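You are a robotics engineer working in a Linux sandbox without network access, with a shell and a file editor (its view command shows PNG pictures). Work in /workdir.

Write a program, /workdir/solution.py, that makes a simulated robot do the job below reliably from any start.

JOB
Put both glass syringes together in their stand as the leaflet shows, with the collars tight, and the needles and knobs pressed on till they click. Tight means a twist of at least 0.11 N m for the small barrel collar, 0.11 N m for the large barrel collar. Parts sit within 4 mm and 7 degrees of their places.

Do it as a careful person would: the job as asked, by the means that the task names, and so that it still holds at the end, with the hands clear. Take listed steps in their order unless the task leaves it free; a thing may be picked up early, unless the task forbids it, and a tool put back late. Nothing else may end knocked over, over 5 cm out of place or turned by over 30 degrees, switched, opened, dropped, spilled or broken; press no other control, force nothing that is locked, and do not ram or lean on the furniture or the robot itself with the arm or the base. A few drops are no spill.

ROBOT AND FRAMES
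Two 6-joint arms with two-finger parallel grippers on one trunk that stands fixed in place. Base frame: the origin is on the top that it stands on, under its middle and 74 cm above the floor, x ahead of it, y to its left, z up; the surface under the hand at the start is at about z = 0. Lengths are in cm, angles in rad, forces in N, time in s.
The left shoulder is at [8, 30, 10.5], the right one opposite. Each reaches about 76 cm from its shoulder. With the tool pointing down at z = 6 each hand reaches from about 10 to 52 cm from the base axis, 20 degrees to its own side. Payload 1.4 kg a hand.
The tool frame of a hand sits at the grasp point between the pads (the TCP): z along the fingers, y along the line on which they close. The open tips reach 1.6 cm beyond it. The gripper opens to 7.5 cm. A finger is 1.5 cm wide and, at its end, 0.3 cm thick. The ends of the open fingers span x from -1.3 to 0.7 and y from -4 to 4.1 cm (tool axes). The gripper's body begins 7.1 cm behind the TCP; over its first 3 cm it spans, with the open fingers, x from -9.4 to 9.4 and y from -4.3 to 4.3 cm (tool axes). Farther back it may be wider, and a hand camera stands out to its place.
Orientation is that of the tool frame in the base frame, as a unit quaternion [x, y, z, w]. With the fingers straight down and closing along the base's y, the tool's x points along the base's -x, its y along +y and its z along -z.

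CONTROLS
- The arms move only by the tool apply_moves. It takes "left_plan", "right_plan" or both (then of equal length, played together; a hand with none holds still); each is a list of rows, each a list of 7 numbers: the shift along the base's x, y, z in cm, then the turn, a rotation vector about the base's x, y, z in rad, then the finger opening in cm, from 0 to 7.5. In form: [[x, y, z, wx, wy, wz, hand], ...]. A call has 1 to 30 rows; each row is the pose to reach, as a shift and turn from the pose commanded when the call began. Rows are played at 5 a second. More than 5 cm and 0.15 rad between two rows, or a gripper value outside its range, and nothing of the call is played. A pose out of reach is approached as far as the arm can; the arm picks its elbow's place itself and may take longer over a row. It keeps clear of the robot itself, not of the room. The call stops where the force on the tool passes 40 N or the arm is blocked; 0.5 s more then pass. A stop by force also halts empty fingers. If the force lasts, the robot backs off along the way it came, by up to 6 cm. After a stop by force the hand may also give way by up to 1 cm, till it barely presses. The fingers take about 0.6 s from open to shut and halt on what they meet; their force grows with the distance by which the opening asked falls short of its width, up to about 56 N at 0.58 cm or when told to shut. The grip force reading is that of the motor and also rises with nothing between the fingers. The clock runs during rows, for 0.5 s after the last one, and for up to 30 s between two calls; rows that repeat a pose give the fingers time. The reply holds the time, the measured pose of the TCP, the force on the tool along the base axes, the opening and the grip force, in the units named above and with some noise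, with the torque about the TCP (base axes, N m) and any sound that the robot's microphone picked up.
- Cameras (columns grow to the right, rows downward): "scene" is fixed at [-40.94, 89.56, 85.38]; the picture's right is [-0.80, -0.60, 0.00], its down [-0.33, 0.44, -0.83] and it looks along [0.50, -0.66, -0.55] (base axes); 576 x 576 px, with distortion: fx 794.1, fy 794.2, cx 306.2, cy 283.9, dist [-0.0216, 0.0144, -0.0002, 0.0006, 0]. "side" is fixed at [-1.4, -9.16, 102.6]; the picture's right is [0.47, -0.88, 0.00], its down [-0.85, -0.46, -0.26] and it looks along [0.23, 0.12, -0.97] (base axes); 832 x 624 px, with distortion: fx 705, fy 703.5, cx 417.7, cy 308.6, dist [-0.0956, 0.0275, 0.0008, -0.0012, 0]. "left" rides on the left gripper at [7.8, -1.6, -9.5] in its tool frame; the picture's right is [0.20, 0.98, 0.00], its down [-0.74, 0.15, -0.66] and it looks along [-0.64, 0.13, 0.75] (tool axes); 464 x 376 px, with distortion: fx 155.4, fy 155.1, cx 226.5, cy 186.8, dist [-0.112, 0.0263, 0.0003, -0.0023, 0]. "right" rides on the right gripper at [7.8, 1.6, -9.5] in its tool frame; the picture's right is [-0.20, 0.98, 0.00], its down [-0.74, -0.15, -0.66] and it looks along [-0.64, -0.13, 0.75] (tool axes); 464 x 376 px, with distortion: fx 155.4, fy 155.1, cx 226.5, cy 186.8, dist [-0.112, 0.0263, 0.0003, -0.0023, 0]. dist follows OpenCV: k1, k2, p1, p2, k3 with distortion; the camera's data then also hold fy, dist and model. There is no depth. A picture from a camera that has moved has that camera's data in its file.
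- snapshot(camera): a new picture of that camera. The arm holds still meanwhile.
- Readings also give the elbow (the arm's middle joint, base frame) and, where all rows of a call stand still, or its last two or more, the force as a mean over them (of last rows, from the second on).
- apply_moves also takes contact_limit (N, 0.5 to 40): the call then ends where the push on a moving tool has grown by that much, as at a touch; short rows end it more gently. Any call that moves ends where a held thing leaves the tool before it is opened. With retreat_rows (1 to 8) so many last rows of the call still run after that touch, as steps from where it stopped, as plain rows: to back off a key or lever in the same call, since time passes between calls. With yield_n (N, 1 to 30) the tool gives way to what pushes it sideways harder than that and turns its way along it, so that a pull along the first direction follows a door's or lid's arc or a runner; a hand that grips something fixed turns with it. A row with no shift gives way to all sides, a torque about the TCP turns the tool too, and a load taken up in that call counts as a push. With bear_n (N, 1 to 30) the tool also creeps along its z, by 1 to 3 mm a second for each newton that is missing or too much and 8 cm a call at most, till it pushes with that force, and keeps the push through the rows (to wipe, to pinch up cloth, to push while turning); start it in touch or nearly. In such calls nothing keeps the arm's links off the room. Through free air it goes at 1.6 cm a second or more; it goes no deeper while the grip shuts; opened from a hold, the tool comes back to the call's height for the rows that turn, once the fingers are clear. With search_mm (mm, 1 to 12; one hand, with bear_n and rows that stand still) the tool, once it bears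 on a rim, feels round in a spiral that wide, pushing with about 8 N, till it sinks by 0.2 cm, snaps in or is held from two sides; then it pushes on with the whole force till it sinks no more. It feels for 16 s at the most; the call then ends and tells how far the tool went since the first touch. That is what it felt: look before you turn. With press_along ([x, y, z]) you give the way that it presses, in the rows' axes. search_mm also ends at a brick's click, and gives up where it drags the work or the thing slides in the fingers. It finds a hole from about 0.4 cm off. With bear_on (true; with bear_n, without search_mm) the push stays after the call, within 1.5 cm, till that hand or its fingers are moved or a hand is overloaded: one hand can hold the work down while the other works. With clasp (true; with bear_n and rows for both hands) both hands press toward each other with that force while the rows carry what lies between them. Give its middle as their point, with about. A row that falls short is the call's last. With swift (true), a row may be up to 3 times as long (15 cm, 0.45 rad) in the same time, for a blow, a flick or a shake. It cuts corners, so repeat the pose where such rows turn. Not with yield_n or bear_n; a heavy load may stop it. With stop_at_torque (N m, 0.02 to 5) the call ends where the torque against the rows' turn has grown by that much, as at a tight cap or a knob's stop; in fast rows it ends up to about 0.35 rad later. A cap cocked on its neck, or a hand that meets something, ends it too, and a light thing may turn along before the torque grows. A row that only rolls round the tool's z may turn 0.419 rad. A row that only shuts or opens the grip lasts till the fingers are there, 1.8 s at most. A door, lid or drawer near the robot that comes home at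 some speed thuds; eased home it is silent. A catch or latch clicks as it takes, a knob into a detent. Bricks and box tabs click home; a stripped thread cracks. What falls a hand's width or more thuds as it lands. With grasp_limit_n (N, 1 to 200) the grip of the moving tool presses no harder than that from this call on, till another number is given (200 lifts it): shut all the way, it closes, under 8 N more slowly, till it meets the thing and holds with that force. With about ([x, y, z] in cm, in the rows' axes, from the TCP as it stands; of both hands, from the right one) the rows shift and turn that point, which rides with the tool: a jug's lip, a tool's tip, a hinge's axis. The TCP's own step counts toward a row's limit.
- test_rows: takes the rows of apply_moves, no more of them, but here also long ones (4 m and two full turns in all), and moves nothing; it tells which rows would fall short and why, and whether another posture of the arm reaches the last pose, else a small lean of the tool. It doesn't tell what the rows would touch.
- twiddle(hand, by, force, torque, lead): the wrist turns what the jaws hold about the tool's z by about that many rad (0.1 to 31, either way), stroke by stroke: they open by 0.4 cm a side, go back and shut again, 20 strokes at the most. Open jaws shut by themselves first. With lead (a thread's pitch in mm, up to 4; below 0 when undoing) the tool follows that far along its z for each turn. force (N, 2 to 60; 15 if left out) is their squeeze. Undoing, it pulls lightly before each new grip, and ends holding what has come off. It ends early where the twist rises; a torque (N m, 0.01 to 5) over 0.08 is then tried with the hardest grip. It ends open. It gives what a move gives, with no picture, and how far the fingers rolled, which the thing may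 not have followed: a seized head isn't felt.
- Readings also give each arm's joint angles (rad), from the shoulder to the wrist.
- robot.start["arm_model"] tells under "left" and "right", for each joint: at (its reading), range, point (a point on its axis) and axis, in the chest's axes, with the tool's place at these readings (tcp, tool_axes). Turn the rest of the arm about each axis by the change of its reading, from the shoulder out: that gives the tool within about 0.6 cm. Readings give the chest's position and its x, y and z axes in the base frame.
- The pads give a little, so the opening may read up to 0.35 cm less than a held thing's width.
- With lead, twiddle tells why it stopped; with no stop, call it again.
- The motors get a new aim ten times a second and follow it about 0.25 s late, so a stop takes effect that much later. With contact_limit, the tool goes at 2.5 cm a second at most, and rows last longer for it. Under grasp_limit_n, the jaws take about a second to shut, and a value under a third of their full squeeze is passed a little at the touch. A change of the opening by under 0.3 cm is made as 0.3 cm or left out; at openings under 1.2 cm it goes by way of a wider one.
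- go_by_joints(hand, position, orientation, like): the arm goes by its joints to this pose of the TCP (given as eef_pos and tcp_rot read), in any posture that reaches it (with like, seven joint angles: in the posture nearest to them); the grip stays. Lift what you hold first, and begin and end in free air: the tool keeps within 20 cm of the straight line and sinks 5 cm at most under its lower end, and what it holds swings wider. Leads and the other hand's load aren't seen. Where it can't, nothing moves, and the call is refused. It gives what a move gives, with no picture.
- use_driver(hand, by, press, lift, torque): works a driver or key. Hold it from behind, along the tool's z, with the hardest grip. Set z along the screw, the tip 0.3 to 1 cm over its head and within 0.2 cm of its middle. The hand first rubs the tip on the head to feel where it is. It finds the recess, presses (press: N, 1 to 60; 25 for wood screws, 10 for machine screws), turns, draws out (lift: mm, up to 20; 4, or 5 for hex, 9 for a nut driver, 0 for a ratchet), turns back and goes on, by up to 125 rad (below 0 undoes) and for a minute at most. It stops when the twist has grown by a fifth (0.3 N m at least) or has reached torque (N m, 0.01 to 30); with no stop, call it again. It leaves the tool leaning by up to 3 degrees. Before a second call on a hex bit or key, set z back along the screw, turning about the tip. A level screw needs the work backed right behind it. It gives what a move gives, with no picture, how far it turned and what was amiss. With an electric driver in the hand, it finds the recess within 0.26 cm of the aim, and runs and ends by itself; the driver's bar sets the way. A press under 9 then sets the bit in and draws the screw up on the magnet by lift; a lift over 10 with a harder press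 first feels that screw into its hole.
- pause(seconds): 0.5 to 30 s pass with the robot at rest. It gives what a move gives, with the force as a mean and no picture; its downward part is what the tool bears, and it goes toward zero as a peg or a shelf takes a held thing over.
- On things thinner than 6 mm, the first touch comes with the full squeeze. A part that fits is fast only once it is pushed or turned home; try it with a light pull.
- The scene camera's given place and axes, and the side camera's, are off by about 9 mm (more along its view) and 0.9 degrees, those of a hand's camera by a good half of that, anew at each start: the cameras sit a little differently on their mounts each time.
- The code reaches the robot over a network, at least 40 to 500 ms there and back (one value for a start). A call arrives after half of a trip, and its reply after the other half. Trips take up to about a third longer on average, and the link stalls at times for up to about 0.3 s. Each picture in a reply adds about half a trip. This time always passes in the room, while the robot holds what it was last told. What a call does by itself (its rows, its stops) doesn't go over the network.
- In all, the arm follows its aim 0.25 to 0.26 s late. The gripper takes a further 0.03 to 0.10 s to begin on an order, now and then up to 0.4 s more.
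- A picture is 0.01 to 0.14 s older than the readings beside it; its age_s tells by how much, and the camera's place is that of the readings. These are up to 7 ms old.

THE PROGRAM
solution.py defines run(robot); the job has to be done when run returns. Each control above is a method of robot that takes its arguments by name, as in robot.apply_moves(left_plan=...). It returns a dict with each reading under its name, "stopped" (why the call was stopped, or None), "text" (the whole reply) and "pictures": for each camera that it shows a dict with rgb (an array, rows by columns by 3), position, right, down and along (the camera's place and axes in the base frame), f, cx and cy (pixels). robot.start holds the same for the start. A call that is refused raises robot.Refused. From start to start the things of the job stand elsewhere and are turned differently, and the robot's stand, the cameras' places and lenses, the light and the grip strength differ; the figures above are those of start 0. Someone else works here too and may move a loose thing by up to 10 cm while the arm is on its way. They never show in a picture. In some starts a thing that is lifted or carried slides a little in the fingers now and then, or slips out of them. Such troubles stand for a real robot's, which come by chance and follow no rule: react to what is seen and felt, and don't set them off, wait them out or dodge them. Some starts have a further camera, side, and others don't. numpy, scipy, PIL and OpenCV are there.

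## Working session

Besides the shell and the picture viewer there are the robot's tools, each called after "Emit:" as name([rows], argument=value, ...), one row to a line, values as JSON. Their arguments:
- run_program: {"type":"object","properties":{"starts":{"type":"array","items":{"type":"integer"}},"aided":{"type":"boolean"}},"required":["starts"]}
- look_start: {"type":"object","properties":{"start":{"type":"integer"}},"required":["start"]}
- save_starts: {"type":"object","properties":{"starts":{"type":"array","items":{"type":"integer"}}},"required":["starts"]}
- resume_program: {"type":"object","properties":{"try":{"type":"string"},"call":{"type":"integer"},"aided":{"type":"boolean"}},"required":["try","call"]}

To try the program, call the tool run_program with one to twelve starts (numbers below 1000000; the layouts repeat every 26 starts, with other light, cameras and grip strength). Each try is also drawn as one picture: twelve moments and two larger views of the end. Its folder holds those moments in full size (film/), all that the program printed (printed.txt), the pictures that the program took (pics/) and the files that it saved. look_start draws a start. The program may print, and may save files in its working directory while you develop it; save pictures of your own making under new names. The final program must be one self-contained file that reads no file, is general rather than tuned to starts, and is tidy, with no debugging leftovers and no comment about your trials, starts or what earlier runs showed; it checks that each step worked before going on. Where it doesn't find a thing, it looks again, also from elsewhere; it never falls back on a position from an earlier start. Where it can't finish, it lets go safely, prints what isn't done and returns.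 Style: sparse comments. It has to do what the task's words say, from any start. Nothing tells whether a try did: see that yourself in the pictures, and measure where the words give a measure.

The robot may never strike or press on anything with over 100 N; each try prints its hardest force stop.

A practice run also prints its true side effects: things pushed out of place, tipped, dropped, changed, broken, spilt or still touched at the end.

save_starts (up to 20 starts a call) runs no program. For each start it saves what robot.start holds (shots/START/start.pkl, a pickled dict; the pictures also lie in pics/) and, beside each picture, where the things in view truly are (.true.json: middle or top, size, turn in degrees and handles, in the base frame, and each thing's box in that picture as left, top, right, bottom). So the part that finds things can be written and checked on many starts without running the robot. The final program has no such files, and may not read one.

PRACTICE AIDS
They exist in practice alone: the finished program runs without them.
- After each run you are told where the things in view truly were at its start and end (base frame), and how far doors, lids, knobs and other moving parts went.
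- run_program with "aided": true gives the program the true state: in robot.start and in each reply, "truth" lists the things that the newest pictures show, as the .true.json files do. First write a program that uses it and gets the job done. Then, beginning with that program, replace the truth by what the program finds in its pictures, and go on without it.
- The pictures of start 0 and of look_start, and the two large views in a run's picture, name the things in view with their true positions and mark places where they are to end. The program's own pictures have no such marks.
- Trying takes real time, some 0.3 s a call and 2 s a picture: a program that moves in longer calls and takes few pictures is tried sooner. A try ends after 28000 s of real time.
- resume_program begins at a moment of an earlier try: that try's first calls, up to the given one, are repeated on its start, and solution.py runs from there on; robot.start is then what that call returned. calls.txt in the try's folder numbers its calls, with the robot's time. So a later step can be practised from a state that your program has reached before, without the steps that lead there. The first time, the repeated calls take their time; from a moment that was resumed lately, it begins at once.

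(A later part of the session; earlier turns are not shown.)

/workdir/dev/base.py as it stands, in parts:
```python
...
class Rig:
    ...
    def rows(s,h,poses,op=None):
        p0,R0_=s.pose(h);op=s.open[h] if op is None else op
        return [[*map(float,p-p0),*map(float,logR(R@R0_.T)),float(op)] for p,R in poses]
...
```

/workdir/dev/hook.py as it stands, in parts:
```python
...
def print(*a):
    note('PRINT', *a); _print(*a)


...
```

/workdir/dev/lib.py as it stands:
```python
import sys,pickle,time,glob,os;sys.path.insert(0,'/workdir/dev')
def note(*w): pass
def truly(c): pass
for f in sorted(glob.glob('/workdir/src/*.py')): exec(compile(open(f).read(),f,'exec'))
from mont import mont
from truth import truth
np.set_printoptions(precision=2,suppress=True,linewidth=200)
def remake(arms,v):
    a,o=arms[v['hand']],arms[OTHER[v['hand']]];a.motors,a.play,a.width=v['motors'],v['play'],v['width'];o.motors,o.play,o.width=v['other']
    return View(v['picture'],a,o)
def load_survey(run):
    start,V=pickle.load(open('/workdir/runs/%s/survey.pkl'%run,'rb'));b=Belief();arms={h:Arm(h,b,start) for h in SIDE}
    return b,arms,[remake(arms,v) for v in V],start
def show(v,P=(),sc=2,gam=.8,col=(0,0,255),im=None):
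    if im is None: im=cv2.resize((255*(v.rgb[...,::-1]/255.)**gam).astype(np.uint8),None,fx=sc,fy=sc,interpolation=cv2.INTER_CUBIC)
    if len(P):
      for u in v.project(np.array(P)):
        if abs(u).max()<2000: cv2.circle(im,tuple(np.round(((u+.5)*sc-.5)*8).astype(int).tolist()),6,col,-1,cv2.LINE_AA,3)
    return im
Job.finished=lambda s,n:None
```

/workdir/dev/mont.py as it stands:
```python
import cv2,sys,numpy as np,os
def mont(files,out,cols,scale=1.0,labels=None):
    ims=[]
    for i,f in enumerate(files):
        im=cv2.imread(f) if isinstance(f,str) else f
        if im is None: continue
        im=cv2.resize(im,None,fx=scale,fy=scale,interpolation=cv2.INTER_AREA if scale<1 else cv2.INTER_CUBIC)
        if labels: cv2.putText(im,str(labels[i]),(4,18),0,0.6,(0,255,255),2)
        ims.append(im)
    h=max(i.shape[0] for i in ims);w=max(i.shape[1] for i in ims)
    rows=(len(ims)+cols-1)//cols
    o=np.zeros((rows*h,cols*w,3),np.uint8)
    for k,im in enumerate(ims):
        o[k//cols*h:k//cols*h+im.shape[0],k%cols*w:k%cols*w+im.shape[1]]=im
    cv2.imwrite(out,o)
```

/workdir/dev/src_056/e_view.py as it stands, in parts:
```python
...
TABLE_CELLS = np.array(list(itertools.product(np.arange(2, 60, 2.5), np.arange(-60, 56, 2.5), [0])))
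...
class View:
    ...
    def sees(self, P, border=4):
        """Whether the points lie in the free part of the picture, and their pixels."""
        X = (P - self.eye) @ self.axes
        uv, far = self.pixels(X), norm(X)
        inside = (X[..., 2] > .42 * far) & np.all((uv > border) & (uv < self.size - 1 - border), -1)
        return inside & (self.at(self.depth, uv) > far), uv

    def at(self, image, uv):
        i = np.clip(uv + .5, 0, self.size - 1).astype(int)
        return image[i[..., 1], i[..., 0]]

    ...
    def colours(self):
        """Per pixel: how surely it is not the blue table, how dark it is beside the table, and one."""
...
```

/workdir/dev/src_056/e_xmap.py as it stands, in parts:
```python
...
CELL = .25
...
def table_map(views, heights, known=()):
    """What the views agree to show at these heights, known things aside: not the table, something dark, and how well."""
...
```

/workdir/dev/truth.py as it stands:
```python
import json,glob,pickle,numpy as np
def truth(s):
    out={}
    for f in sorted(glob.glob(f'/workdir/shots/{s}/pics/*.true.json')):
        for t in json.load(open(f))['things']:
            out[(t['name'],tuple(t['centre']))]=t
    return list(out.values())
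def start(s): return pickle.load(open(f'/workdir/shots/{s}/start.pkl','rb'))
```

Emit:
run_program(starts=[115,120], aided=false)

```text
start 115: the program ran to its end; ended at 345 s after 173 calls; force stops 0; side effects: none; picture: runs/057_start115/film.png
truly, at the start (base frame, cm): syringe stand middle [28.4, 12.6, 5.9], turned 167.0 degrees; small syringe barrel middle [36.3, 39.9, 4.1], turned -80.0 degrees; small syringe plunger middle [40.2, -16.7, 5.2], turned -108.0 degrees; large syringe barrel middle [38.1, 30.0, 4.7], turned -80.0 degrees; large syringe plunger middle [37.2, -26.3, 5.8], turned -108.0 degrees; capped syringe needle middle [24.7, 33.8, 3.8], turned -92.0 degrees; small barrel collar middle [18.5, -6.5, 0.7], turned -59.0 degrees; thumb knob middle [30.1, -5.1, 0.8], turned -52.0 degrees; capped syringe needle middle [24.5, 27.8, 3.8], turned -92.0 degrees; large barrel collar middle [35.8, -9.4, 0.7], turned -109.0 degrees; thumb knob middle [49.5, -14.2, 0.8], turned -37.0 degrees; barrel block middle [37.2, 35.0, 1.7], turned -80.0 degrees; plunger block middle [38.7, -21.5, 0.8], turned -108.0 degrees; needle block middle [24.6, 30.8, 2.2], turned -92.0 degrees; leaflet middle [54.9, 16.0, 13.3], turned -93.0 degrees
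truly, at the end (base frame, cm): syringe stand middle [28.4, 12.6, 5.9], turned 167.0 degrees; small syringe plunger middle [40.2, -16.7, 5.2], turned -108.0 degrees; large syringe barrel middle [38.1, 30.0, 4.7], turned -80.0 degrees; large syringe plunger middle [37.2, -26.3, 5.8], turned -108.0 degrees; capped syringe needle middle [24.7, 33.8, 3.8], turned -92.0 degrees; small barrel collar middle [18.5, -6.5, 0.7], turned -59.0 degrees; thumb knob middle [30.1, -5.1, 0.8], turned -52.0 degrees; capped syringe needle middle [24.5, 27.8, 3.8], turned -92.0 degrees; large barrel collar middle [35.8, -9.4, 0.7], turned -109.0 degrees; thumb knob middle [49.5, -14.2, 0.8], turned -37.0 degrees; needle block middle [24.6, 30.8, 2.2], turned -92.0 degrees; barrel block middle [37.2, 35.0, 1.7], turned -80.0 degrees; plunger block middle [38.7, -21.5, 0.8], turned -108.0 degrees; leaflet middle [54.9, 16.0, 13.3], turned -93.0 degrees
Not finished: cannot find the barrel block
done 0 [] calls 173 real 184

start 120: the program ran to its end; ended at 325 s after 172 calls; force stops 0; side effects: none; picture: runs/057_start120/film.png
truly, at the start (base frame, cm): syringe stand middle [17.9, 6.8, 5.9], turned -134.0 degrees; small syringe barrel middle [39.2, 27.9, 4.1], turned -96.0 degrees; small syringe plunger middle [39.0, -14.7, 5.2], turned -115.0 degrees; large syringe barrel middle [38.1, 17.9, 4.7], turned -96.0 degrees; large syringe plunger middle [34.7, -23.7, 5.8], turned -115.0 degrees; capped syringe needle middle [27.3, 29.7, 3.8], turned -97.0 degrees; small barrel collar middle [34.5, 5.0, 0.7], turned -119.0 degrees; thumb knob middle [26.5, -22.8, 0.8], turned 176.0 degrees; capped syringe needle middle [26.5, 23.8, 3.8], turned -97.0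 degrees; large barrel collar middle [18.8, -8.5, 0.7], turned -91.0 degrees; thumb knob middle [24.3, -8.5, 0.8], turned -152.0 degrees; barrel block middle [38.7, 22.9, 1.7], turned -96.0 degrees; plunger block middle [36.9, -19.2, 0.8], turned -115.0 degrees; needle block middle [26.9, 26.7, 2.2], turned -97.0 degrees; leaflet middle [57.3, 9.2, 13.3], turned -95.0 degrees
truly, at the end (base frame, cm): syringe stand middle [17.9, 6.8, 5.9], turned -134.0 degrees; small syringe barrel middle [39.2, 27.9, 4.1], turned -96.0 degrees; small syringe plunger middle [39.0, -14.7, 5.2], turned -115.0 degrees; large syringe barrel middle [38.1, 17.9, 4.7], turned -96.0 degrees; large syringe plunger middle [34.7, -23.7, 5.8], turned -115.0 degrees; capped syringe needle middle [27.3, 29.7, 3.8], turned -97.0 degrees; small barrel collar middle [34.5, 5.0, 0.7], turned -119.0 degrees; thumb knob middle [26.5, -22.8, 0.8], turned 176.0 degrees; capped syringe needle middle [26.5, 23.8, 3.8], turned -97.0 degrees; large barrel collar middle [18.8, -8.5, 0.7], turned -91.0 degrees; thumb knob middle [24.3, -8.5, 0.8], turned -152.0 degrees; needle block middle [26.9, 26.7, 2.2], turned -97.0 degrees; plunger block middle [36.9, -19.2, 0.8], turned -115.0 degrees; barrel block middle [38.7, 22.9, 1.7], turned -96.0 degrees
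Not finished: cannot find the barrel block
done 0 [] calls 172 real 179
```

```bash
cd /workdir && grep -E "barrel block|looking" runs/057_start115/log.txt | head -30; grep -E "try" runs/057_start115/log.txt | head -24; echo; grep -E "try|looking" runs/057_start120/log.txt | head -40; ls runs/057_start115/*.pkl
```

```text
[44 90s]    try barrel block [68.06 25.25  0.  ] 0.44 0.31 5
[44 90s]    try barrel block [65.15 14.46  0.  ] 0.37 0.29 5
[44 90s]    try barrel block [37.53 28.27  0.  ] 0.33 0.25 5
[44 90s]    try barrel block [66.8   9.45  0.  ] 0.24 0.22 5
[44 90s] looking for [barrel block needle block]
[76 160s]    try barrel block [67.37 24.65  0.  ] 0.43 0.34 5
[76 160s]    try barrel block [65.48  7.08  0.  ] 0.33 0.25 5
[76 160s]    try barrel block [-1.41 20.58  0.  ] 0.31 0.19 3
[76 160s]    try barrel block [68.49 18.74  0.  ] 0.31 0.34 5
[76 160s] looking for [barrel block needle block]
[108 221s]    try barrel block [67.52 25.77  0.  ] 0.43 0.29 4
[108 221s]    try barrel block [67.57  4.42  0.  ] 0.39 0.36 5
[108 221s]    try barrel block [66.99 19.04  0.  ] 0.30 0.30 4
[108 221s]    try barrel block [37.71 28.99  0.  ] 0.28 0.27 5
[108 221s] looking for [barrel block needle block]
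[141 285s]    try barrel block [68.82 25.74  0.  ] 0.42 0.37 5
[141 285s]    try barrel block [-4.74  6.94  0.  ] 0.35 0.14 4
[141 285s]    try barrel block [65.64  9.72  0.  ] 0.34 0.24 5
[141 285s]    try barrel block [37.06 28.8   0.  ] 0.30 0.28 5
[141 285s] looking for [barrel block needle block]
[173 345s]    try barrel block [68.25 25.03  0.  ] 0.44 0.33 5
[173 345s]    try barrel block [66.07 12.4   0.  ] 0.37 0.22 5
[173 345s]    try barrel block [37.99 29.1   0.  ] 0.32 0.30 5
[173 345s]    try barrel block [67.62 19.17  0.  ] 0.30 0.24 5
[173 345s] PRINT Not finished: cannot find the barrel block
[44 90s]    try stand [28.23 12.18  0.  ] 0.85 0.67 5
[44 90s]    try plunger block [ 38.23 -21.92   0.  ] 0.93 0.77 5
[44 90s]    try barrel block [68.06 25.25  0.  ] 0.44 0.31 5
[44 90s]    try barrel block [65.15 14.46  0.  ] 0.37 0.29 5
[44 90s]    try barrel block [37.53 28.27  0.  ] 0.33 0.25 5
[44 90s]    try barrel block [66.8   9.45  0.  ] 0.24 0.22 5
[44 90s]    try needle block [24.37 27.67  0.  ] 0.48 0.37 5
[44 90s]    try large collar [35.44 -9.85  0.  ] 0.94 0.72 5
[44 90s]    try large collar [18.3  -6.91  0.  ] 0.92 0.52 5
[44 90s]    try small collar [18.18 -6.97  0.  ] 0.95 0.73 5
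[44 90s]    try small knob [29.76 -5.56  0.  ] 0.96 0.77 5
[44 90s]    try small knob [ 48.9  -14.72   0.  ] 0.88 0.74 5
[44 90s]    try large knob [ 48.94 -14.7    0.  ] 0.88 0.74 5
[76 160s]    try barrel block [67.37 24.65  0.  ] 0.43 0.34 5
[76 160s]    try barrel block [65.48  7.08  0.  ] 0.33 0.25 5
[76 160s]    try barrel block [-1.41 20.58  0.  ] 0.31 0.19 3
[76 160s]    try barrel block [68.49 18.74  0.  ] 0.31 0.34 5
[76 160s]    try needle block [24.52 27.75  0.  ] 0.41 0.41 5
[108 221s]    try barrel block [67.52 25.77  0.  ] 0.43 0.29 4
[108 221s]    try barrel block [67.57  4.42  0.  ] 0.39 0.36 5
[108 221s]    try barrel block [66.99 19.04  0.  ] 0.30 0.30 4
[108 221s]    try barrel block [37.71 28.99  0.  ] 0.28 0.27 5
[108 221s]    try needle block [24.5  27.13  0.  ] 0.40 0.40 5
[141 285s]    try barrel block [68.82 25.74  0.  ] 0.42 0.37 5

[44 86s]    try stand [17.98  6.9   0.  ] 0.90 0.66 5
[44 86s]    try plunger block [ 36.76 -19.21   0.  ] 0.92 0.70 5
[44 86s]    try barrel block [67.7  -3.27  0.  ] 0.37 0.23 5
[44 86s]    try barrel block [67.52  3.37  0.  ] 0.32 0.24 5
[44 86s]    try barrel block [66.85 10.72  0.  ] 0.24 0.29 5
[44 86s]    try barrel block [37.59 10.72  0.  ] 0.22 0.22 5
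[44 86s]    try large collar [18.81 -8.48  0.  ] 0.96 0.69 5
[44 86s]    try large collar [34.5   4.97  0.  ] 0.94 0.59 5
[44 86s]    try small collar [34.48  4.94  0.  ] 0.95 0.69 5
[44 86s]    try small knob [24.32 -8.53  0.  ] 0.94 0.70 5
[44 86s]    try small knob [ 26.49 -22.79   0.  ] 0.94 0.65 5
[44 86s]    try large knob [ 26.47 -22.78   0.  ] 0.95 0.66 5
[44 86s] looking for [barrel block needle block]
[76 155s]    try barrel block [68.52 -3.3   0.  ] 0.40 0.26 5
[76 155s]    try barrel block [66.39  2.73  0.  ] 0.32 0.23 5
[76 155s]    try barrel block [67.69 11.09  0.  ] 0.25 0.25 5
[76 155s]    try barrel block [68.14 -8.63  0.  ] 0.21 0.34 5
[76 155s] looking for [barrel block needle block]
[108 213s]    try barrel block [68.21 -0.57  0.  ] 0.32 0.26 5
[108 213s]    try barrel block [68.06  5.98  0.  ] 0.29 0.24 5
[108 213s]    try barrel block [37.15 11.18  0.  ] 0.22 0.27 5
[108 213s]    try barrel block [67.51 11.21  0.  ] 0.20 0.28 5
[108 213s] looking for [barrel block needle block]
[140 269s]    try barrel block [66.71 -2.67  0.  ] 0.46 0.28 5
[140 269s]    try barrel block [68.77  3.65  0.  ] 0.31 0.24 5
[140 269s]    try barrel block [66.55 -7.84  0.  ] 0.27 0.32 5
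[140 269s]    try barrel block [67.39 10.95  0.  ] 0.24 0.23 5
[140 269s] looking for [barrel block needle block]
[172 325s]    try barrel block [67.97  4.62  0.  ] 0.33 0.28 5
[172 325s]    try barrel block [67.66 11.56  0.  ] 0.23 0.34 5
[172 325s]    try barrel block [37.22 11.08  0.  ] 0.21 0.25 5
[172 325s]    try barrel block [67.97 -1.01  0.  ] 0.18 0.30 5
runs/057_start115/f0044.pkl
runs/057_start115/f0076.pkl
runs/057_start115/f0108.pkl
runs/057_start115/f0141.pkl
runs/057_start115/f0173.pkl
```

```bash
cd /workdir && grep -n "scene.left\|self.left\|scene.back\|self.back\|\.wall" src/*.py; cat > dev/tm.py <<'P'
from lib import *
class U(pickle.Unpickler):
    def find_class(s, m, n): return globals()[n] if n in globals() and not m.startswith(('numpy', 'scipy', 'builtins', 'collections', 'copyreg')) else super().find_class(m, n)
def load(f): return U(open(f,'rb')).load()
if __name__=='__main__':
    out=[]
    for f in sys.argv[1:]:
        job,views=load(f);sc=job.scene
        print(f,sc.wall,sc.left,sc.back)
        solid,dark,weight=table_map(views,[0])
        free = cv2.morphologyEx(((solid < .4) & (weight > .03)).astype(np.uint8), cv2.MORPH_OPEN, np.ones((7, 7)))
        im=np.dstack([free*.6+.3*(weight>.03),solid,solid*(weight>.03)]);im=(im.clip(0,1)*255).astype(np.uint8)
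        for y in (sc.wall,sc.left): im[:,int((y+86)/CELL)]=(0,255,0)
        im[int((sc.back+4)/CELL)]=(0,255,0)
        out.append(im[::-1,::-1])
    cv2.imwrite('/tmp/tm.png',np.hstack(out))
P
cd dev && python3 tm.py ../runs/057_start115/f0044.pkl ../runs/057_start120/f0044.pkl
```

```text
src/d_things.py:188:        self.belief, self.wall, self.back, self.left = belief, wall, 66.0, 60.0
src/d_things.py:207:               'walls': [box(0, self.wall - 50, 0, 200, 200, 50), box(self.back + 50, 0, 0, 200, 50, 200)]}
src/e_xmap.py:44:    scene.wall, scene.left, scene.back = np.percentile(y, 1), np.percentile(y, 99.8), np.percentile(x, 99)
src/e_xmap.py:71:    taken |= (GRID[..., 1] < scene.wall) | (GRID[..., 1] > scene.left) | (GRID[..., 0] > scene.back)
../runs/057_start115/f0044.pkl -52.75 33.0 70.75
../runs/057_start120/f0044.pkl -51.75 19.0 70.0
```

View /tmp/tm.png

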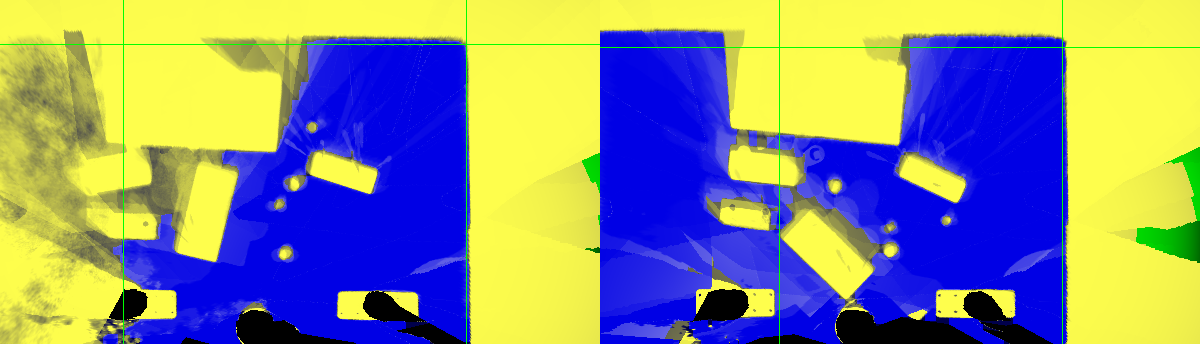

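```bash
cd /workdir/dev && cat > tm2.py <<'P'
from tm import *
job,views=load(sys.argv[1])
ims=[]
for v in views:
    if v.arm.hand!=sys.argv[2]: continue
    rgb=v.smooth+8; tint=np.log(rgb[...,2]/rgb[...,0])
    seen,uv=v.sees(TABLE_CELLS); s=v.at(tint,uv[seen]); g=v.at(np.log(rgb[...,1]/rgb[...,0]),uv[seen])
    print(v.arm.hand,seen.sum(),(s>.35).sum(),np.percentile(s,[5,25,50,75,95]),np.percentile(g,[5,25,50,75,95]))
    c=(v.colours[...,0]*255).astype(np.uint8)
    ims.append(np.vstack([v.rgb[...,::-1][::-1,::-1],np.dstack([c]*3)[::-1,::-1]]))
im=np.hstack(ims[:4]); cv2.imwrite('/tmp/tm.png',cv2.resize(im,None,fx=.75,fy=.75,interpolation=cv2.INTER_AREA))
P
python3 tm2.py ../runs/057_start115/f0044.pkl left
```

```text
left 716 41 [-0.23 -0.17  0.26  0.32  0.35] [-0.1  -0.08  0.13  0.15  0.18]
left 649 57 [-0.23 -0.19  0.26  0.32  0.36] [-0.1  -0.09  0.12  0.16  0.18]
left 580 29 [-0.25 -0.2   0.26  0.32  0.35] [-0.1  -0.09  0.12  0.15  0.17]
left 483 27 [-0.24 -0.06  0.29  0.33  0.35] [-0.1  -0.04  0.14  0.16  0.18]
left 202 4 [-0.15  0.29  0.31  0.32  0.34] [-0.08  0.13  0.14  0.15  0.17]
left 573 47 [-0.21 -0.09  0.28  0.32  0.35] [-0.09 -0.04  0.14  0.16  0.18]
left 254 2 [-0.25 -0.21 -0.03  0.29  0.33] [-0.1  -0.09 -0.02  0.14  0.17]
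left 126 6 [-0.24  0.01  0.32  0.33  0.35] [-0.1  -0.    0.15  0.17  0.18]
```

View /tmp/tm.png

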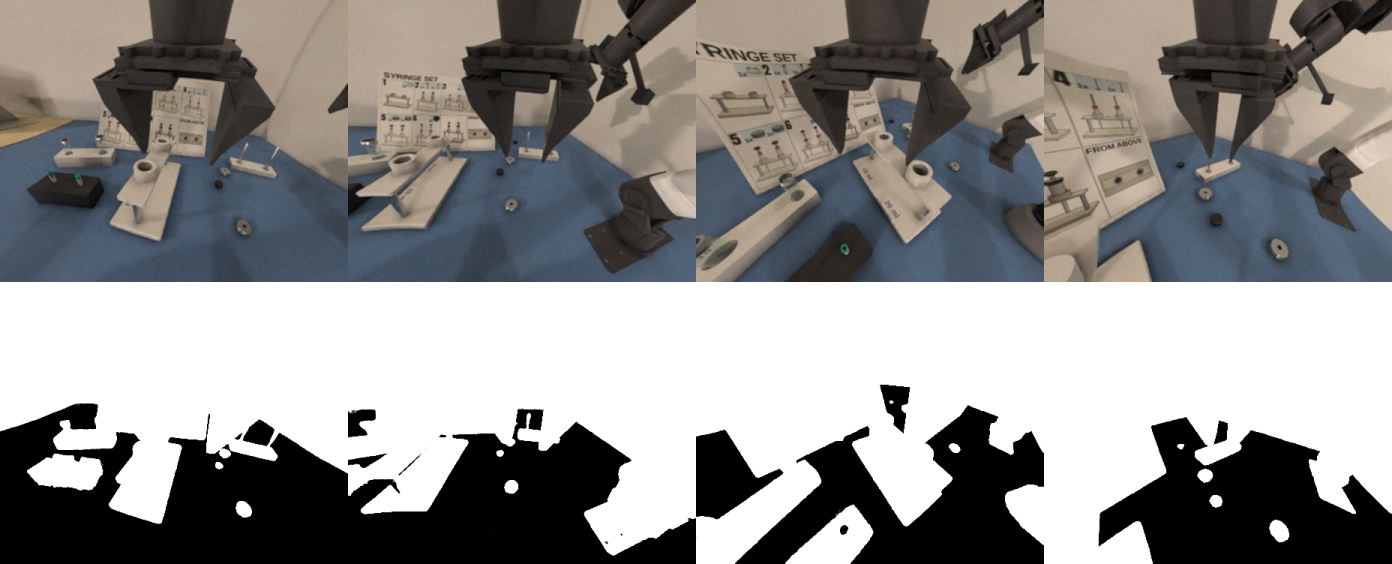

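```bash
cd /workdir/dev && grep -n "\.colours\|rgb\[" ../src/*.py | cut -c1-170; cat > tint.py <<'P'
import glob,json,cv2,numpy as np,re,itertools
np.set_printoptions(precision=2,suppress=True,linewidth=200)
seen={};rows=[]
for d in sorted(glob.glob('/workdir/runs/*_start*'))+sorted(glob.glob('/workdir/shots/*')):
    n=int(re.findall(r'\d+',d)[-1])
    if n in seen or not glob.glob(d+'/pics/000_left.png'): continue
    seen[n]=d
    for h in('left','right'):
        im=cv2.GaussianBlur(cv2.imread(d+'/pics/000_%s.png'%h)[...,::-1].astype(np.float32),(0,0),.6)+8
        t=np.log(im[...,2]/im[...,0]);g=np.log(im[...,1]/im[...,0])
        H,W=t.shape
        top=t[:130].ravel();blue=np.percentile(top,75);gb=np.percentile(g[:130],75)
        palm=(slice(H-90,H-10),slice(W//2-25,W//2+25))
        br=im.sum(2)[150:]>np.percentile(im.sum(2)[150:],70)
        rows.append((n,h=='right',blue,np.median(t[palm]),np.median(t[150:][br]),gb,np.median(g[palm]),np.median(im[palm]),np.percentile(t,20)))
R=np.array(rows);print(len(R),'cols: start right blue palm white green_table green_palm palm_level p20')
o=np.argsort(R[:,2]);print(R[o[:8]]);print(R[o[-6:]])
for nm,x in (('blue',R[:,2]),('blue-palm',R[:,2]-R[:,3]),('white-palm',R[:,4]-R[:,3]),('green',R[:,5]),('green-palm',R[:,5]-R[:,6]),('white/blue',R[:,4]/R[:,2]),('(white-palm)/(blue-palm)',(R[:,4]-R[:,3])/(R[:,2]-R[:,3]))):
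    print(nm,np.percentile(x,[0,5,50,95,100]))
P
python3 tint.py
```

```text
../src/e_view.py:120:        tint, light = np.log(rgb[..., 2] / rgb[..., 0]), np.log(rgb[..., 0] + rgb[..., 1])
../src/e_view.py:124:        table = np.clip((tint - .42 * blue) / (.2 * blue), 0, 1) * (rgb[..., 1] > rgb[..., 0] * 1.08) * (self.depth > 500)
../src/e_xmap.py:19:        colours = view.colours.copy()
166 cols: start right blue palm white green_table green_palm palm_level p20
[[  8.     0.     0.29  -0.24  -0.24   0.12  -0.13  31.47  -0.27]
 [115.     0.     0.29  -0.17  -0.19   0.14  -0.08  55.4   -0.22]
 [116.     1.     0.31  -0.18  -0.2    0.14  -0.11  53.82  -0.2 ]
 [107.     0.     0.34  -0.24  -0.13   0.18  -0.12  72.9   -0.3 ]
 [ 44.     0.     0.34  -0.16  -0.19   0.12  -0.12  40.24  -0.2 ]
 [115.     1.     0.35  -0.15  -0.16   0.18  -0.06  48.87  -0.17]
 [ 19.     0.     0.35  -0.18  -0.14   0.18  -0.09  66.27  -0.18]
 [ 26.     1.     0.35  -0.14  -0.12   0.18  -0.06  51.77  -0.15]]
[[13.    0.    0.59  0.1   0.04  0.27  0.03 47.03  0.04]
 [ 1.    0.    0.59  0.11  0.04  0.3   0.05 42.84  0.03]
 [13.    1.    0.61  0.11  0.06  0.28  0.03 62.48  0.06]
 [48.    1.    0.61  0.12  0.1   0.27  0.02 49.79  0.1 ]
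 [33.    1.    0.63  0.12  0.07  0.29  0.04 37.83  0.08]
 [48.    0.    0.66  0.17  0.11  0.31  0.07 41.51  0.1 ]]
blue [0.29 0.36 0.47 0.57 0.66]
blue-palm [0.42 0.45 0.49 0.52 0.6 ]
white-palm [-0.13 -0.07 -0.04 -0.01  0.1 ]
green [0.12 0.17 0.22 0.27 0.31]
green-palm [0.21 0.23 0.25 0.26 0.3 ]
white/blue [-0.85 -0.42 -0.15  0.07  0.16]
(white-palm)/(blue-palm) [-0.29 -0.16 -0.08 -0.01  0.18]
```

```bash
cd /workdir && ./build.sh "dict(guard=6000, until='fit plunger (large)')"; sed -n '/def through/,/def press/p' src/h_hands.py; sed -n '/def fit_plunger/,/def /p' src/i_job.py
```

```text
2316 solution.py
    def through(self, arm, R, gate, offset=(0, 0)):
        """For a height over the gate: the TCP's pose, near the axes R, at which the held part stands upright there."""
        aside = rot(2, heading_of(R)) @ vec(*offset, 0)

        def goal(rise):
            p0, R0 = arm.pose()
            level = exp_rot(np.cross(R @ R0.T @ arm.held.frame()[1][:, 2], UP)) @ R
            place = gate.holder.point(gate.z, gate.x) + aside + rise * UP
            return place - level @ R0.T @ (gate.part.point(gate.tip) - p0), level
        return goal

    def present(self, arm, R, gate, depth, above=2.2):
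        """Brings the held part over a gate, and the other hand to where it sees both from the side."""
        other, goal = self.arms[OTHER[arm.hand]], self.through(arm, R, gate)
        stroke = np.array([arm.reach(*goal(rise)) for rise in np.linspace(above, -depth, 4)])
        self.make_way(arm, stroke)
        self.travel(arm, arm.reach(*goal(above)))
        self.watchers = [arm]
        self.observe(self.watchers, gate.holder)
        points = np.array([gate.holder.point(gate.z, gate.x), gate.part.point(gate.tip)])
        with contextlib.suppress(Trouble):
            self.face(points, [other], [points[0] - arm.lens(arm.links)[0]], keep_clear=np.vstack(arm.spheres(stroke)))
            self.watchers = [other, arm]
        note('   watchers', len(self.watchers))
        self.observe(self.watchers, gate.holder)

    def lower(self, arm, goal, depth, step, strain):
        """Goes down from goal(0) by steps, until it is this deep or lags by strain cm. Returns how deep it got."""
        rest, got = arm.push[2], goal(0)[0][2] - arm.pose()[0][2]
        trace = []  # dev
        while got < depth - .03 and rest - arm.push[2] < strain:
            self.nudge(arm, *goal(-got - min(step, depth - got + .1)))
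            got = goal(0)[0][2] - arm.pose()[0][2]
            trace.append('%.2f/%.2f(%.0f;%.2f)' % (got, rest - arm.push[2], arm.force[2], norm((goal(-got)[0] - arm.pose()[0])[:2])))  # dev
        note('   lower', *trace)
        if got < depth - .03:
            self.ease(arm, rest)
        return got

    def enter(self, arm, R, gate, depth, offsets=ASIDE):
        """Passes a tip this deep through a gate; where it is stopped, looks again and tries a little aside."""
        for offset in offsets:
            goal = self.through(arm, R, gate, offset)
            with contextlib.suppress(Blocked):
                self.glide(arm, lambda rise: goal(rise + .25), (.5,))
                if self.lower(arm, goal, depth, .2, .8) > depth - .15:
                    return goal
            note('   stopped at the gate', offset)
            self.raise_part(arm, 1.2, 1)
            self.observe(self.watchers, gate.holder)
        raise Trouble('the %s does not go into the %s' % (gate.part.name, gate.holder.name))

    def put_in(self, arm, R, gate, rest):
        """Sinks the held part through the gate till its foot rests at that height of the holder, and lets go."""
        part, full = gate.part, gate.z - gate.tip - rest
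        goal = self.enter(arm, R, gate, min(.5, full - .1))
        self.lower(arm, goal, full - .3, .5, 1.1)
        if abs(self.lower(arm, goal, full + .5, .25, .55) - full) > .35:
            raise Trouble('the %s does not go home in the %s' % (part.name, gate.holder.name))
        part.seat(gate.holder, rest, gate.x, spread_of(.04, .08, 1), gate.tip + .6)
        self.jostle(gate.holder)
        self.let_go(arm, 5)

    def put_back(self, arm, *stations):
        """Returns the held part to its holder, or to a free place on the table."""
        part = arm.held
        if part.home is None:
            return self.set_down(arm, *stations)
        below = self.scene.overhang(part)
        lift = part.home.height - part.home_z + below + 2.2
        _, _, (R,) = self.plan(part, [Station(part.home.point(part.home_z, part.home_x), lift, self.names(part.home.root), 0, below)])
        self.return_to(arm, R, part.home, part.home_z, part.home_x)

    def return_to(self, arm, R, holder, z, x):
        """Puts the held barrel or plunger into a hole of a block or the stand."""
        part, *hanging = self.scene.family(arm.held)
        gate = Gate(part, NOZZLE * (part.kind == 'barrel'), holder, holder.height, x)
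        if not hanging:
            self.present(arm, R, gate, 2.2, 2 + gate.tip)
        elif holder.kind == 'block':
            gate = gate._replace(tip=-NEEDLE_OUT)
            self.present(arm, R, gate, 3.8)
        else:
            self.present(arm, R, Gate(hanging[0], 0, holder, holder.height, x), 9)
            self.enter(arm, R, Gate(hanging[0], 0, holder, BRIDGE_TOP, x), .6)
            part.home, part.home_x, part.home_z = holder, x, z
        self.put_in(arm, R, gate, z)

    def set_down(self, arm, *stations):
        """Stands the held part on a free spot from where a hand can take it to the stations."""
        part, below = arm.held, self.scene.overhang(arm.held)
        solids = np.vstack([s for name, s in self.scene.solids().items() if name != 'table'] + [ROBOT_FEET])
        room = np.minimum(solid_gaps(TABLE_CELLS + UP, solids).min(1), 7) - .12 * norm(TABLE_CELLS - [30, 20 * SIDE[arm.hand], 0])
        for _ in range(20):
            spot = Station(TABLE_CELLS[room.argmax()] + below * UP, 5, ['table'], 0, below)
            room[norm(TABLE_CELLS - TABLE_CELLS[room.argmax()]) < 6] = -99
            with contextlib.suppress(NoRoom):
                self.plan(part, (spot, *stations), GRASPS[part.kind].tilts)
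                _, _, (R,) = self.plan(part, [spot])
                break
        else:
            raise NoRoom('no free spot for the ' + part.name)
        goal = self.through(arm, R, Gate(part, 0, Spot(spot.foot), 0))
        self.travel(arm, arm.reach(*goal(4)))
        self.observe([arm])
        self.line(arm, *goal(1.2))
        self.lower(arm, goal, 1, .25, .55)
        part.put(None, part.point(0) * [1, 1, 0], np.eye(3), spread_of(.2, 0, 0))
        self.let_go(arm, 5)

    def press(self, arm, goal, tip, deepest, force, stroke):
    def fit_plunger(self, size):
        barrel, _, plunger = self.parts(size)[:3]
        full = barrel.height - PLUNGER_SEAT
        arm, R = self.fetch(plunger, Station(barrel.point(PLUNGER_SEAT), full + 2.2, self.names(barrel) + ['stand']))
        gate = Gate(plunger, 0, barrel, barrel.height)
        self.present(arm, R, gate, full)
        self.put_in(arm, R, gate, PLUNGER_SEAT)
        self.observe([arm], plunger)

    def place_collar(self, size):
```

Emit:
run_program(starts=[120], aided=true)

```text
start 120: the program ran to its end; ended at 1007 s after 764 calls; force stops 0; side effects: none; picture: runs/058_start120/film.png
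truly, at the start (base frame, cm): syringe stand middle [17.9, 6.8, 5.9], turned -134.0 degrees; small syringe barrel middle [39.2, 27.9, 4.1], turned -96.0 degrees; small syringe plunger middle [39.0, -14.7, 5.2], turned -115.0 degrees; large syringe barrel middle [38.1, 17.9, 4.7], turned -96.0 degrees; large syringe plunger middle [34.7, -23.7, 5.8], turned -115.0 degrees; capped syringe needle middle [27.3, 29.7, 3.8], turned -97.0 degrees; small barrel collar middle [34.5, 5.0, 0.7], turned -119.0 degrees; thumb knob middle [26.5, -22.8, 0.8], turned 176.0 degrees; capped syringe needle middle [26.5, 23.8, 3.8], turned -97.0 degrees; large barrel collar middle [18.8, -8.5, 0.7], turned -91.0 degrees; thumb knob middle [24.3, -8.5, 0.8], turned -152.0 degrees; barrel block middle [38.7, 22.9, 1.7], turned -96.0 degrees; plunger block middle [36.9, -19.2, 0.8], turned -115.0 degrees; needle block middle [26.9, 26.7, 2.2], turned -97.0 degrees; leaflet middle [57.3, 9.2, 13.3], turned -95.0 degrees
truly, at the end (base frame, cm): syringe stand middle [17.9, 6.8, 5.9], turned -134.0 degrees; small syringe barrel middle [21.4, 10.4, 12.3], turned -142.0 degrees; small syringe plunger middle [39.0, -14.7, 5.2], turned -115.0 degrees; large syringe barrel middle [14.5, 3.2, 12.9], turned -142.0 degrees; large syringe plunger middle [34.7, -23.7, 5.8], turned -115.0 degrees; capped syringe needle middle [19.7, -0.8, 1.2], turned -127.0 degrees; small barrel collar middle [34.5, 5.0, 0.7], turned -119.0 degrees; thumb knob middle [26.5, -22.8, 0.8], turned 176.0 degrees; capped syringe needle middle [21.4, 10.4, 6.1], turned -144.0 degrees; large barrel collar middle [18.8, -8.5, 0.7], turned -91.0 degrees; thumb knob middle [24.3, -8.5, 0.8], turned -152.0 degrees; needle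 block middle [22.1, 23.5, 2.2], turned -46.0 degrees; plunger block middle [36.9, -19.2, 0.8], turned -115.0 degrees; barrel block middle [38.6, 22.9, 1.7], turned -96.0 degrees
survey: cannot find the barrel block
fit needle (large): the large barrel did not click on to the large needle
fit needle (large): the left hand fell short
fit needle (large): the left hand was held up: None
fit needle (large): the large needle is not where it was
fit needle (large): the large barrel did not click on to the large needle
fit needle (large): the large barrel did not click on to the large needle
['fit needle (large)', 'fit plunger (small)', 'fit plunger (large)', 'place collar (small)', 'place collar (large)', 'tighten collar (small)', 'tighten collar (large)', 'fit knob (small)', 'fit knob (large)', 'check (small)', 'check (large)']
done 5 ['seat barrel (small)'] calls 764 real 906
```

```bash
cd /workdir && n=$(grep -n "DONE fit needle (small)" runs/058_start120/log.txt | cut -d: -f1); echo $n; grep -n "DONE\|PRINT" runs/058_start120/log.txt; tail -n +$n runs/058_start120/log.txt | cut -c1-260 | head -90
```

```text
112
33:[172 328s] PRINT survey: cannot find the barrel block
49:[217 422s] === DONE survey
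66:[264 484s] === DONE seat barrel (small)
83:[309 534s] === DONE seat barrel (large)
112:[360 584s] === DONE fit needle (small)
127:[389 618s] === DONE seat barrel (small)
190:[487 723s] PRINT fit needle (large): the large barrel did not click on to the large needle
250:[560 793s] PRINT fit needle (large): the left hand fell short
252:[561 796s] PRINT fit needle (large): the left hand was held up: None
256:[563 799s] PRINT fit needle (large): the large needle is not where it was
317:[646 885s] PRINT fit needle (large): the large barrel did not click on to the large needle
376:[722 952s] PRINT fit needle (large): the large barrel did not click on to the large needle
397:[764 1006s] PRINT [fit needle (large) fit plunger (small) fit plunger (large) place collar (small) place collar (large) tighten collar (small) tighten collar (large) fit knob (small) fit knob (large) check (small) check (large)]
398:[764 1006s] PRINT done 5 [seat barrel (small)] calls 764 real 906
[360 584s] === DONE fit needle (small)
[360 584s] plan small barrel left 2.70 [[30.09 -45.00]]
[363 592s]    held [31.26 29.84 27.76 -1.63 -18.72 28.67]
[363 592s]    see left sbar 0.66/130 [0.3 0.2 0. ] | snee 0.75/46 [0.4 0.1 -0. ]t179 | lbar 0.59/79 [0.2 0.3 0.1]
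[364 597s]    watchers 2
[366 597s]    held [46.19 43.07 -4.87 -6.27 -60.94 42.87]
[366 597s]    see right ssta 0.69/186 [0.3 0.2 0. ] | sbar 0.68/52 [0.3 0.3 0. ] | snee 0.63/53 [0.4 0.2 -0.1]t179 | lbar 0.64/99 [0.3 0.3 0.1]
[366 597s]    see left sbar 0.65/130 [0.3 0.3 0. ] | snee 0.76/46 [0.4 0.2 -0.1]t179 | lbar 0.63/79 [0.3 0.3 0.1]
[368 600s]    glide miss [-0.    0.03  0.06] [-0.15 -0.12 -0.2 ] lag [-0.07 -0.04 -0.01]
[373 604s]    lower -0.00/0.01(-0;0.09) 0.22/-0.01(1;0.14) 0.39/0.02(-1;0.01) 0.44/0.15(0;0.05) 0.76/0.05(1;0.08)
[375 606s]    glide miss [-0.01 -0.02  0.05] [-0.13 -0.09  0.05] lag [ 0.02 -0.01 -0.02]
[378 609s]    lower -0.00/0.00(1;0.08) 0.31/-0.10(-1;0.11) 0.52/-0.11(0;0.03)
[381 611s]    lower 1.09/-0.07(0;0.05) 1.56/-0.04(1;0.02) 2.07/-0.11(-0;0.02)
[384 614s]    lower 2.18/0.14(-0;0.07) 2.20/0.37(3;0.11) 2.20/0.60(4;0.01)
[389 618s]    see left ssta 0.68/373 [0.3 0.2 0. ] | sbar 0.67/88 [0.3 0.2 0. ] | snee 0.08/17 [0.2 0.1 -0. ]t179 | lbar 0.65/96 [0.3 0.3 0.1]
[389 618s] === DONE seat barrel (small)
[389 618s] plan large barrel left 1.53 [[30.00 -67.50] [30.00 7.50] [30.00 -67.50]]
[393 625s]    see left ssta 0.68/347 [0.3 0.3 0. ] | sbar 0.65/74 [0.3 0.2 0. ] | snee 0.13/14 [0.2 0.1 0. ]t179 | lbar 0.65/104 [0.3 0.3 0.1]
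[395 626s]    see left ssta 0.68/383 [0.3 0.3 0. ] | sbar 0.64/80 [0.3 0.2 0. ] | snee 0.22/15 [0.2 0.1 0. ]t179 | lbar 0.66/112 [0.2 0.3 0.1]
[399 630s]    glide miss [0.05 0.01 0.05] [ 0.22 -0.04  0.04] lag [-0.05 -0.02  0.14]
[401 633s]    width 2.31
[409 644s]    held [20.77 19.05 17.55 8.28 -36.22 17.57]
[409 644s]    see left nblo 0.56/109 [0.3 0.3 0. ] | lbar 0.65/172 [0.3 0.2 0. ]t179 | lnee 0.74/24 [0.3 0.3 -0.1]
[410 650s]    watchers 2
[412 650s]    held [33.49 29.56 -32.67 -39.64 -62.48 28.95]
[412 650s]    see right bblo 0.81/42 [0.3 0.3 0. ] | lbar 0.58/94 [0.3 0.3 0. ]t179 | lnee 0.63/22 [0.3 0.3 -0.1]
[412 650s]    see left nblo 0.56/109 [0.3 0.3 0. ] | lbar 0.67/169 [0.3 0.3 0. ]t179 | lnee 0.74/24 [0.3 0.3 -0.1]
[413 652s]    glide miss [0.03 0.03 0.06] [ 0.01 -0.25 -0.04] lag [-0.04 -0.02 -0.05]
[415 652s]    held [32.08 29.60 -34.41 -36.95 -52.84 28.66]
[415 652s]    see right bblo 0.80/45 [0.3 0.3 0. ] | lbar 0.57/96 [0.3 0.4 0. ]t179 | lnee 0.62/23 [0.3 0.2 -0.1]
[415 652s]    see left nblo 0.57/120 [0.3 0.3 0. ] | lbar 0.67/170 [0.3 0.4 0. ]t179 | lnee 0.75/24 [0.3 0.2 -0.1]
[419 656s]    glide miss [-0.    0.03  0.03] [ 0.14  0.07 -0.21] lag [-0.09  0.06 -0.13]
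[420 657s]      stroke 0.00 (0.32)
[421 658s]      press 3: -0.04 (3; 0.16; 0.7)
[422 659s]      press 6: -0.06 (4; 0.26; 0.4)
[423 660s]      press 9: -0.08 (5; 0.29; 0.3)
[424 661s]      press 12: -0.03 (8; 0.24; 0.1)
[425 662s]      press 15: 0.07 (10; 0.21; 0.2)
[426 663s]      press 18: 0.10 (13; 0.27; 0.6)
[427 664s]      press 21: 0.14 (19; 0.41; 0.8)
[428 665s]      press 10: 0.09 (8; 0.32; 0.9)
[429 667s]      press 0: -0.05 (0; 0.38; 0.4)
[434 672s]    glide miss [ 0.08 -0.03 -0.04] [-0.04 -0.21  0.27] lag [-0.08  0.04  0.05]
[436 672s]    held [35.49 30.79 -29.96 -36.37 -69.31 29.85]
[436 672s]    see right bblo 0.74/53 [0.3 0.3 0. ] | lbar 0.57/96 [0.3 0.3 0. ]t179 | lnee 0.62/23 [0.3 0.2 -0.1]t179
[436 672s]    see left nblo 0.57/118 [0.3 0.3 0. ] | lbar 0.68/169 [0.3 0.3 0. ]t179 | lnee 0.74/24 [0.3 0.2 -0.1]t179
[441 676s]    glide miss [ 0.01  0.03 -0.07] [-0.    0.11 -0.17] lag [ 0.07 -0.18 -0.18]
[442 677s]      stroke -0.01 (0.21)
[443 678s]      press 3: -0.05 (-0; 0.09; 0.2)
[444 679s]      press 6: -0.06 (4; 0.11; 0.1)
[445 680s]      press 9: -0.09 (6; 0.14; 0.5)
[446 681s]      press 12: -0.02 (8; 0.23; 0.4)
[447 682s]      press 15: -0.02 (11; 0.20; 0.7)
[448 683s]      press 18: 0.11 (15; 0.23; 0.6)
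[449 684s]      press 21: 0.12 (17; 0.28; 0.5)
[450 685s]      press 24: 0.29 (20; 0.20; 0.3)
[451 686s]      press 27: 0.30 (24; 0.21; 0.7)
[452 688s]      press 13: 0.17 (11; 0.24; 0.9)
[453 690s]      press 0: -0.02 (-2; 0.11; 0.6)
[463 699s]    glide miss [0.05 0.01 0.05] [-0.22 -0.08  0.39] lag [-0.04 -0.01  0.05]
[465 699s]    held [29.93 29.20 -28.44 -40.16 -58.58 28.11]
[465 699s]    see right bblo 0.75/57 [0.3 0.3 0. ] | lbar 0.56/96 [0.3 0.4 0.1]t179 | lnee 0.66/24 [0.3 0.2 -0.1]t179
[465 699s]    see left nblo 0.56/121 [0.3 0.3 0. ] | lbar 0.66/171 [0.3 0.4 0.1]t179 | lnee 0.72/24 [0.3 0.2 -0.1]t179
[469 703s]    glide miss [ 0.03 -0.03  0.01] [-0.08 -0.09 -0.12] lag [-0.22  0.02 -0.03]
[470 704s]      stroke 0.01 (0.32)
[471 705s]      press 3: -0.02 (3; 0.28; 0.7)
[472 706s]      press 6: -0.03 (3; 0.29; 0.6)
[473 707s]      press 9: -0.07 (8; 0.32; 0.5)
[474 708s]      press 12: -0.06 (10; 0.30; 0.5)
[475 709s]      press 15: 0.11 (13; 0.46; 0.6)
[476 710s]      press 18: 0.13 (15; 0.41; 0.7)
[477 712s]      press 21: 0.24 (19; 0.37; 0.6)
[478 712s]      press 24: 0.32 (21; 0.30; 0.9)
[479 714s]      press 27: 0.35 (25; 0.31; 0.9)
[480 714s]      press 30: 0.43 (26; 0.36; 0.7)
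[481 716s]      press 33: 0.46 (31; 0.36; 0.9)
[482 717s]      press 16: 0.20 (16; 0.30; 1.1)
[483 719s]      press 0: 0.07 (0; 0.34; 0.5)
[487 723s] PRINT fit needle (large): the large barrel did not click on to the large needle
[488 724s] plan large barrel left 1.35 [[31.23 7.50] [31.23 -67.50]]
[490 726s]    held [32.50 29.21 27.77 18.80 -43.65 27.77]
[490 726s]    see left nblo 0.14/108 [0.9 0.3 0. ] | lbar 0.69/169 [0.3 0.2 0. ]t178 | lnee 0.33/24 [1.2 0.2 -0.1]t179
[491 728s]    watchers 2
[493 728s] astray: needle block 0
[493 728s]    held [49.51 45.65 -1.33 -44.65 -44.69 44.52]
[493 728s]    see right bblo 0.79/106 [0.3 0.2 0. ] | nblo 0.78/60 [0.3 0.2 0. ] | lbar 0.68/84 [0.3 0.2 0. ]t178 | lnee 0.61/24 [0.2 0.2 -0.1]t179
[493 728s]    see left nblo 0.61/106 [0.3 0.2 0. ] | lbar 0.70/169 [0.3 0.2 0. ]t178 | lnee 0.76/24 [0.2 0.2 -0.1]t179
[495 731s]    glide miss [-0.03  0.06  0.06] [ 0.02 -0.33  0.05] lag [ 0.03 -0.09 -0.11]
[497 731s]    held [38.34 37.15 -12.73 -13.85 -36.73 33.56]
[497 731s]    see right bblo 0.78/106 [0.3 0.2 0. ] | nblo 0.80/58 [0.2 0.3 0. ] | lbar 0.62/85 [0.3 0.3 0. ]t179 | lnee 0.67/24 [0.2 0.2 -0.1]t179
```

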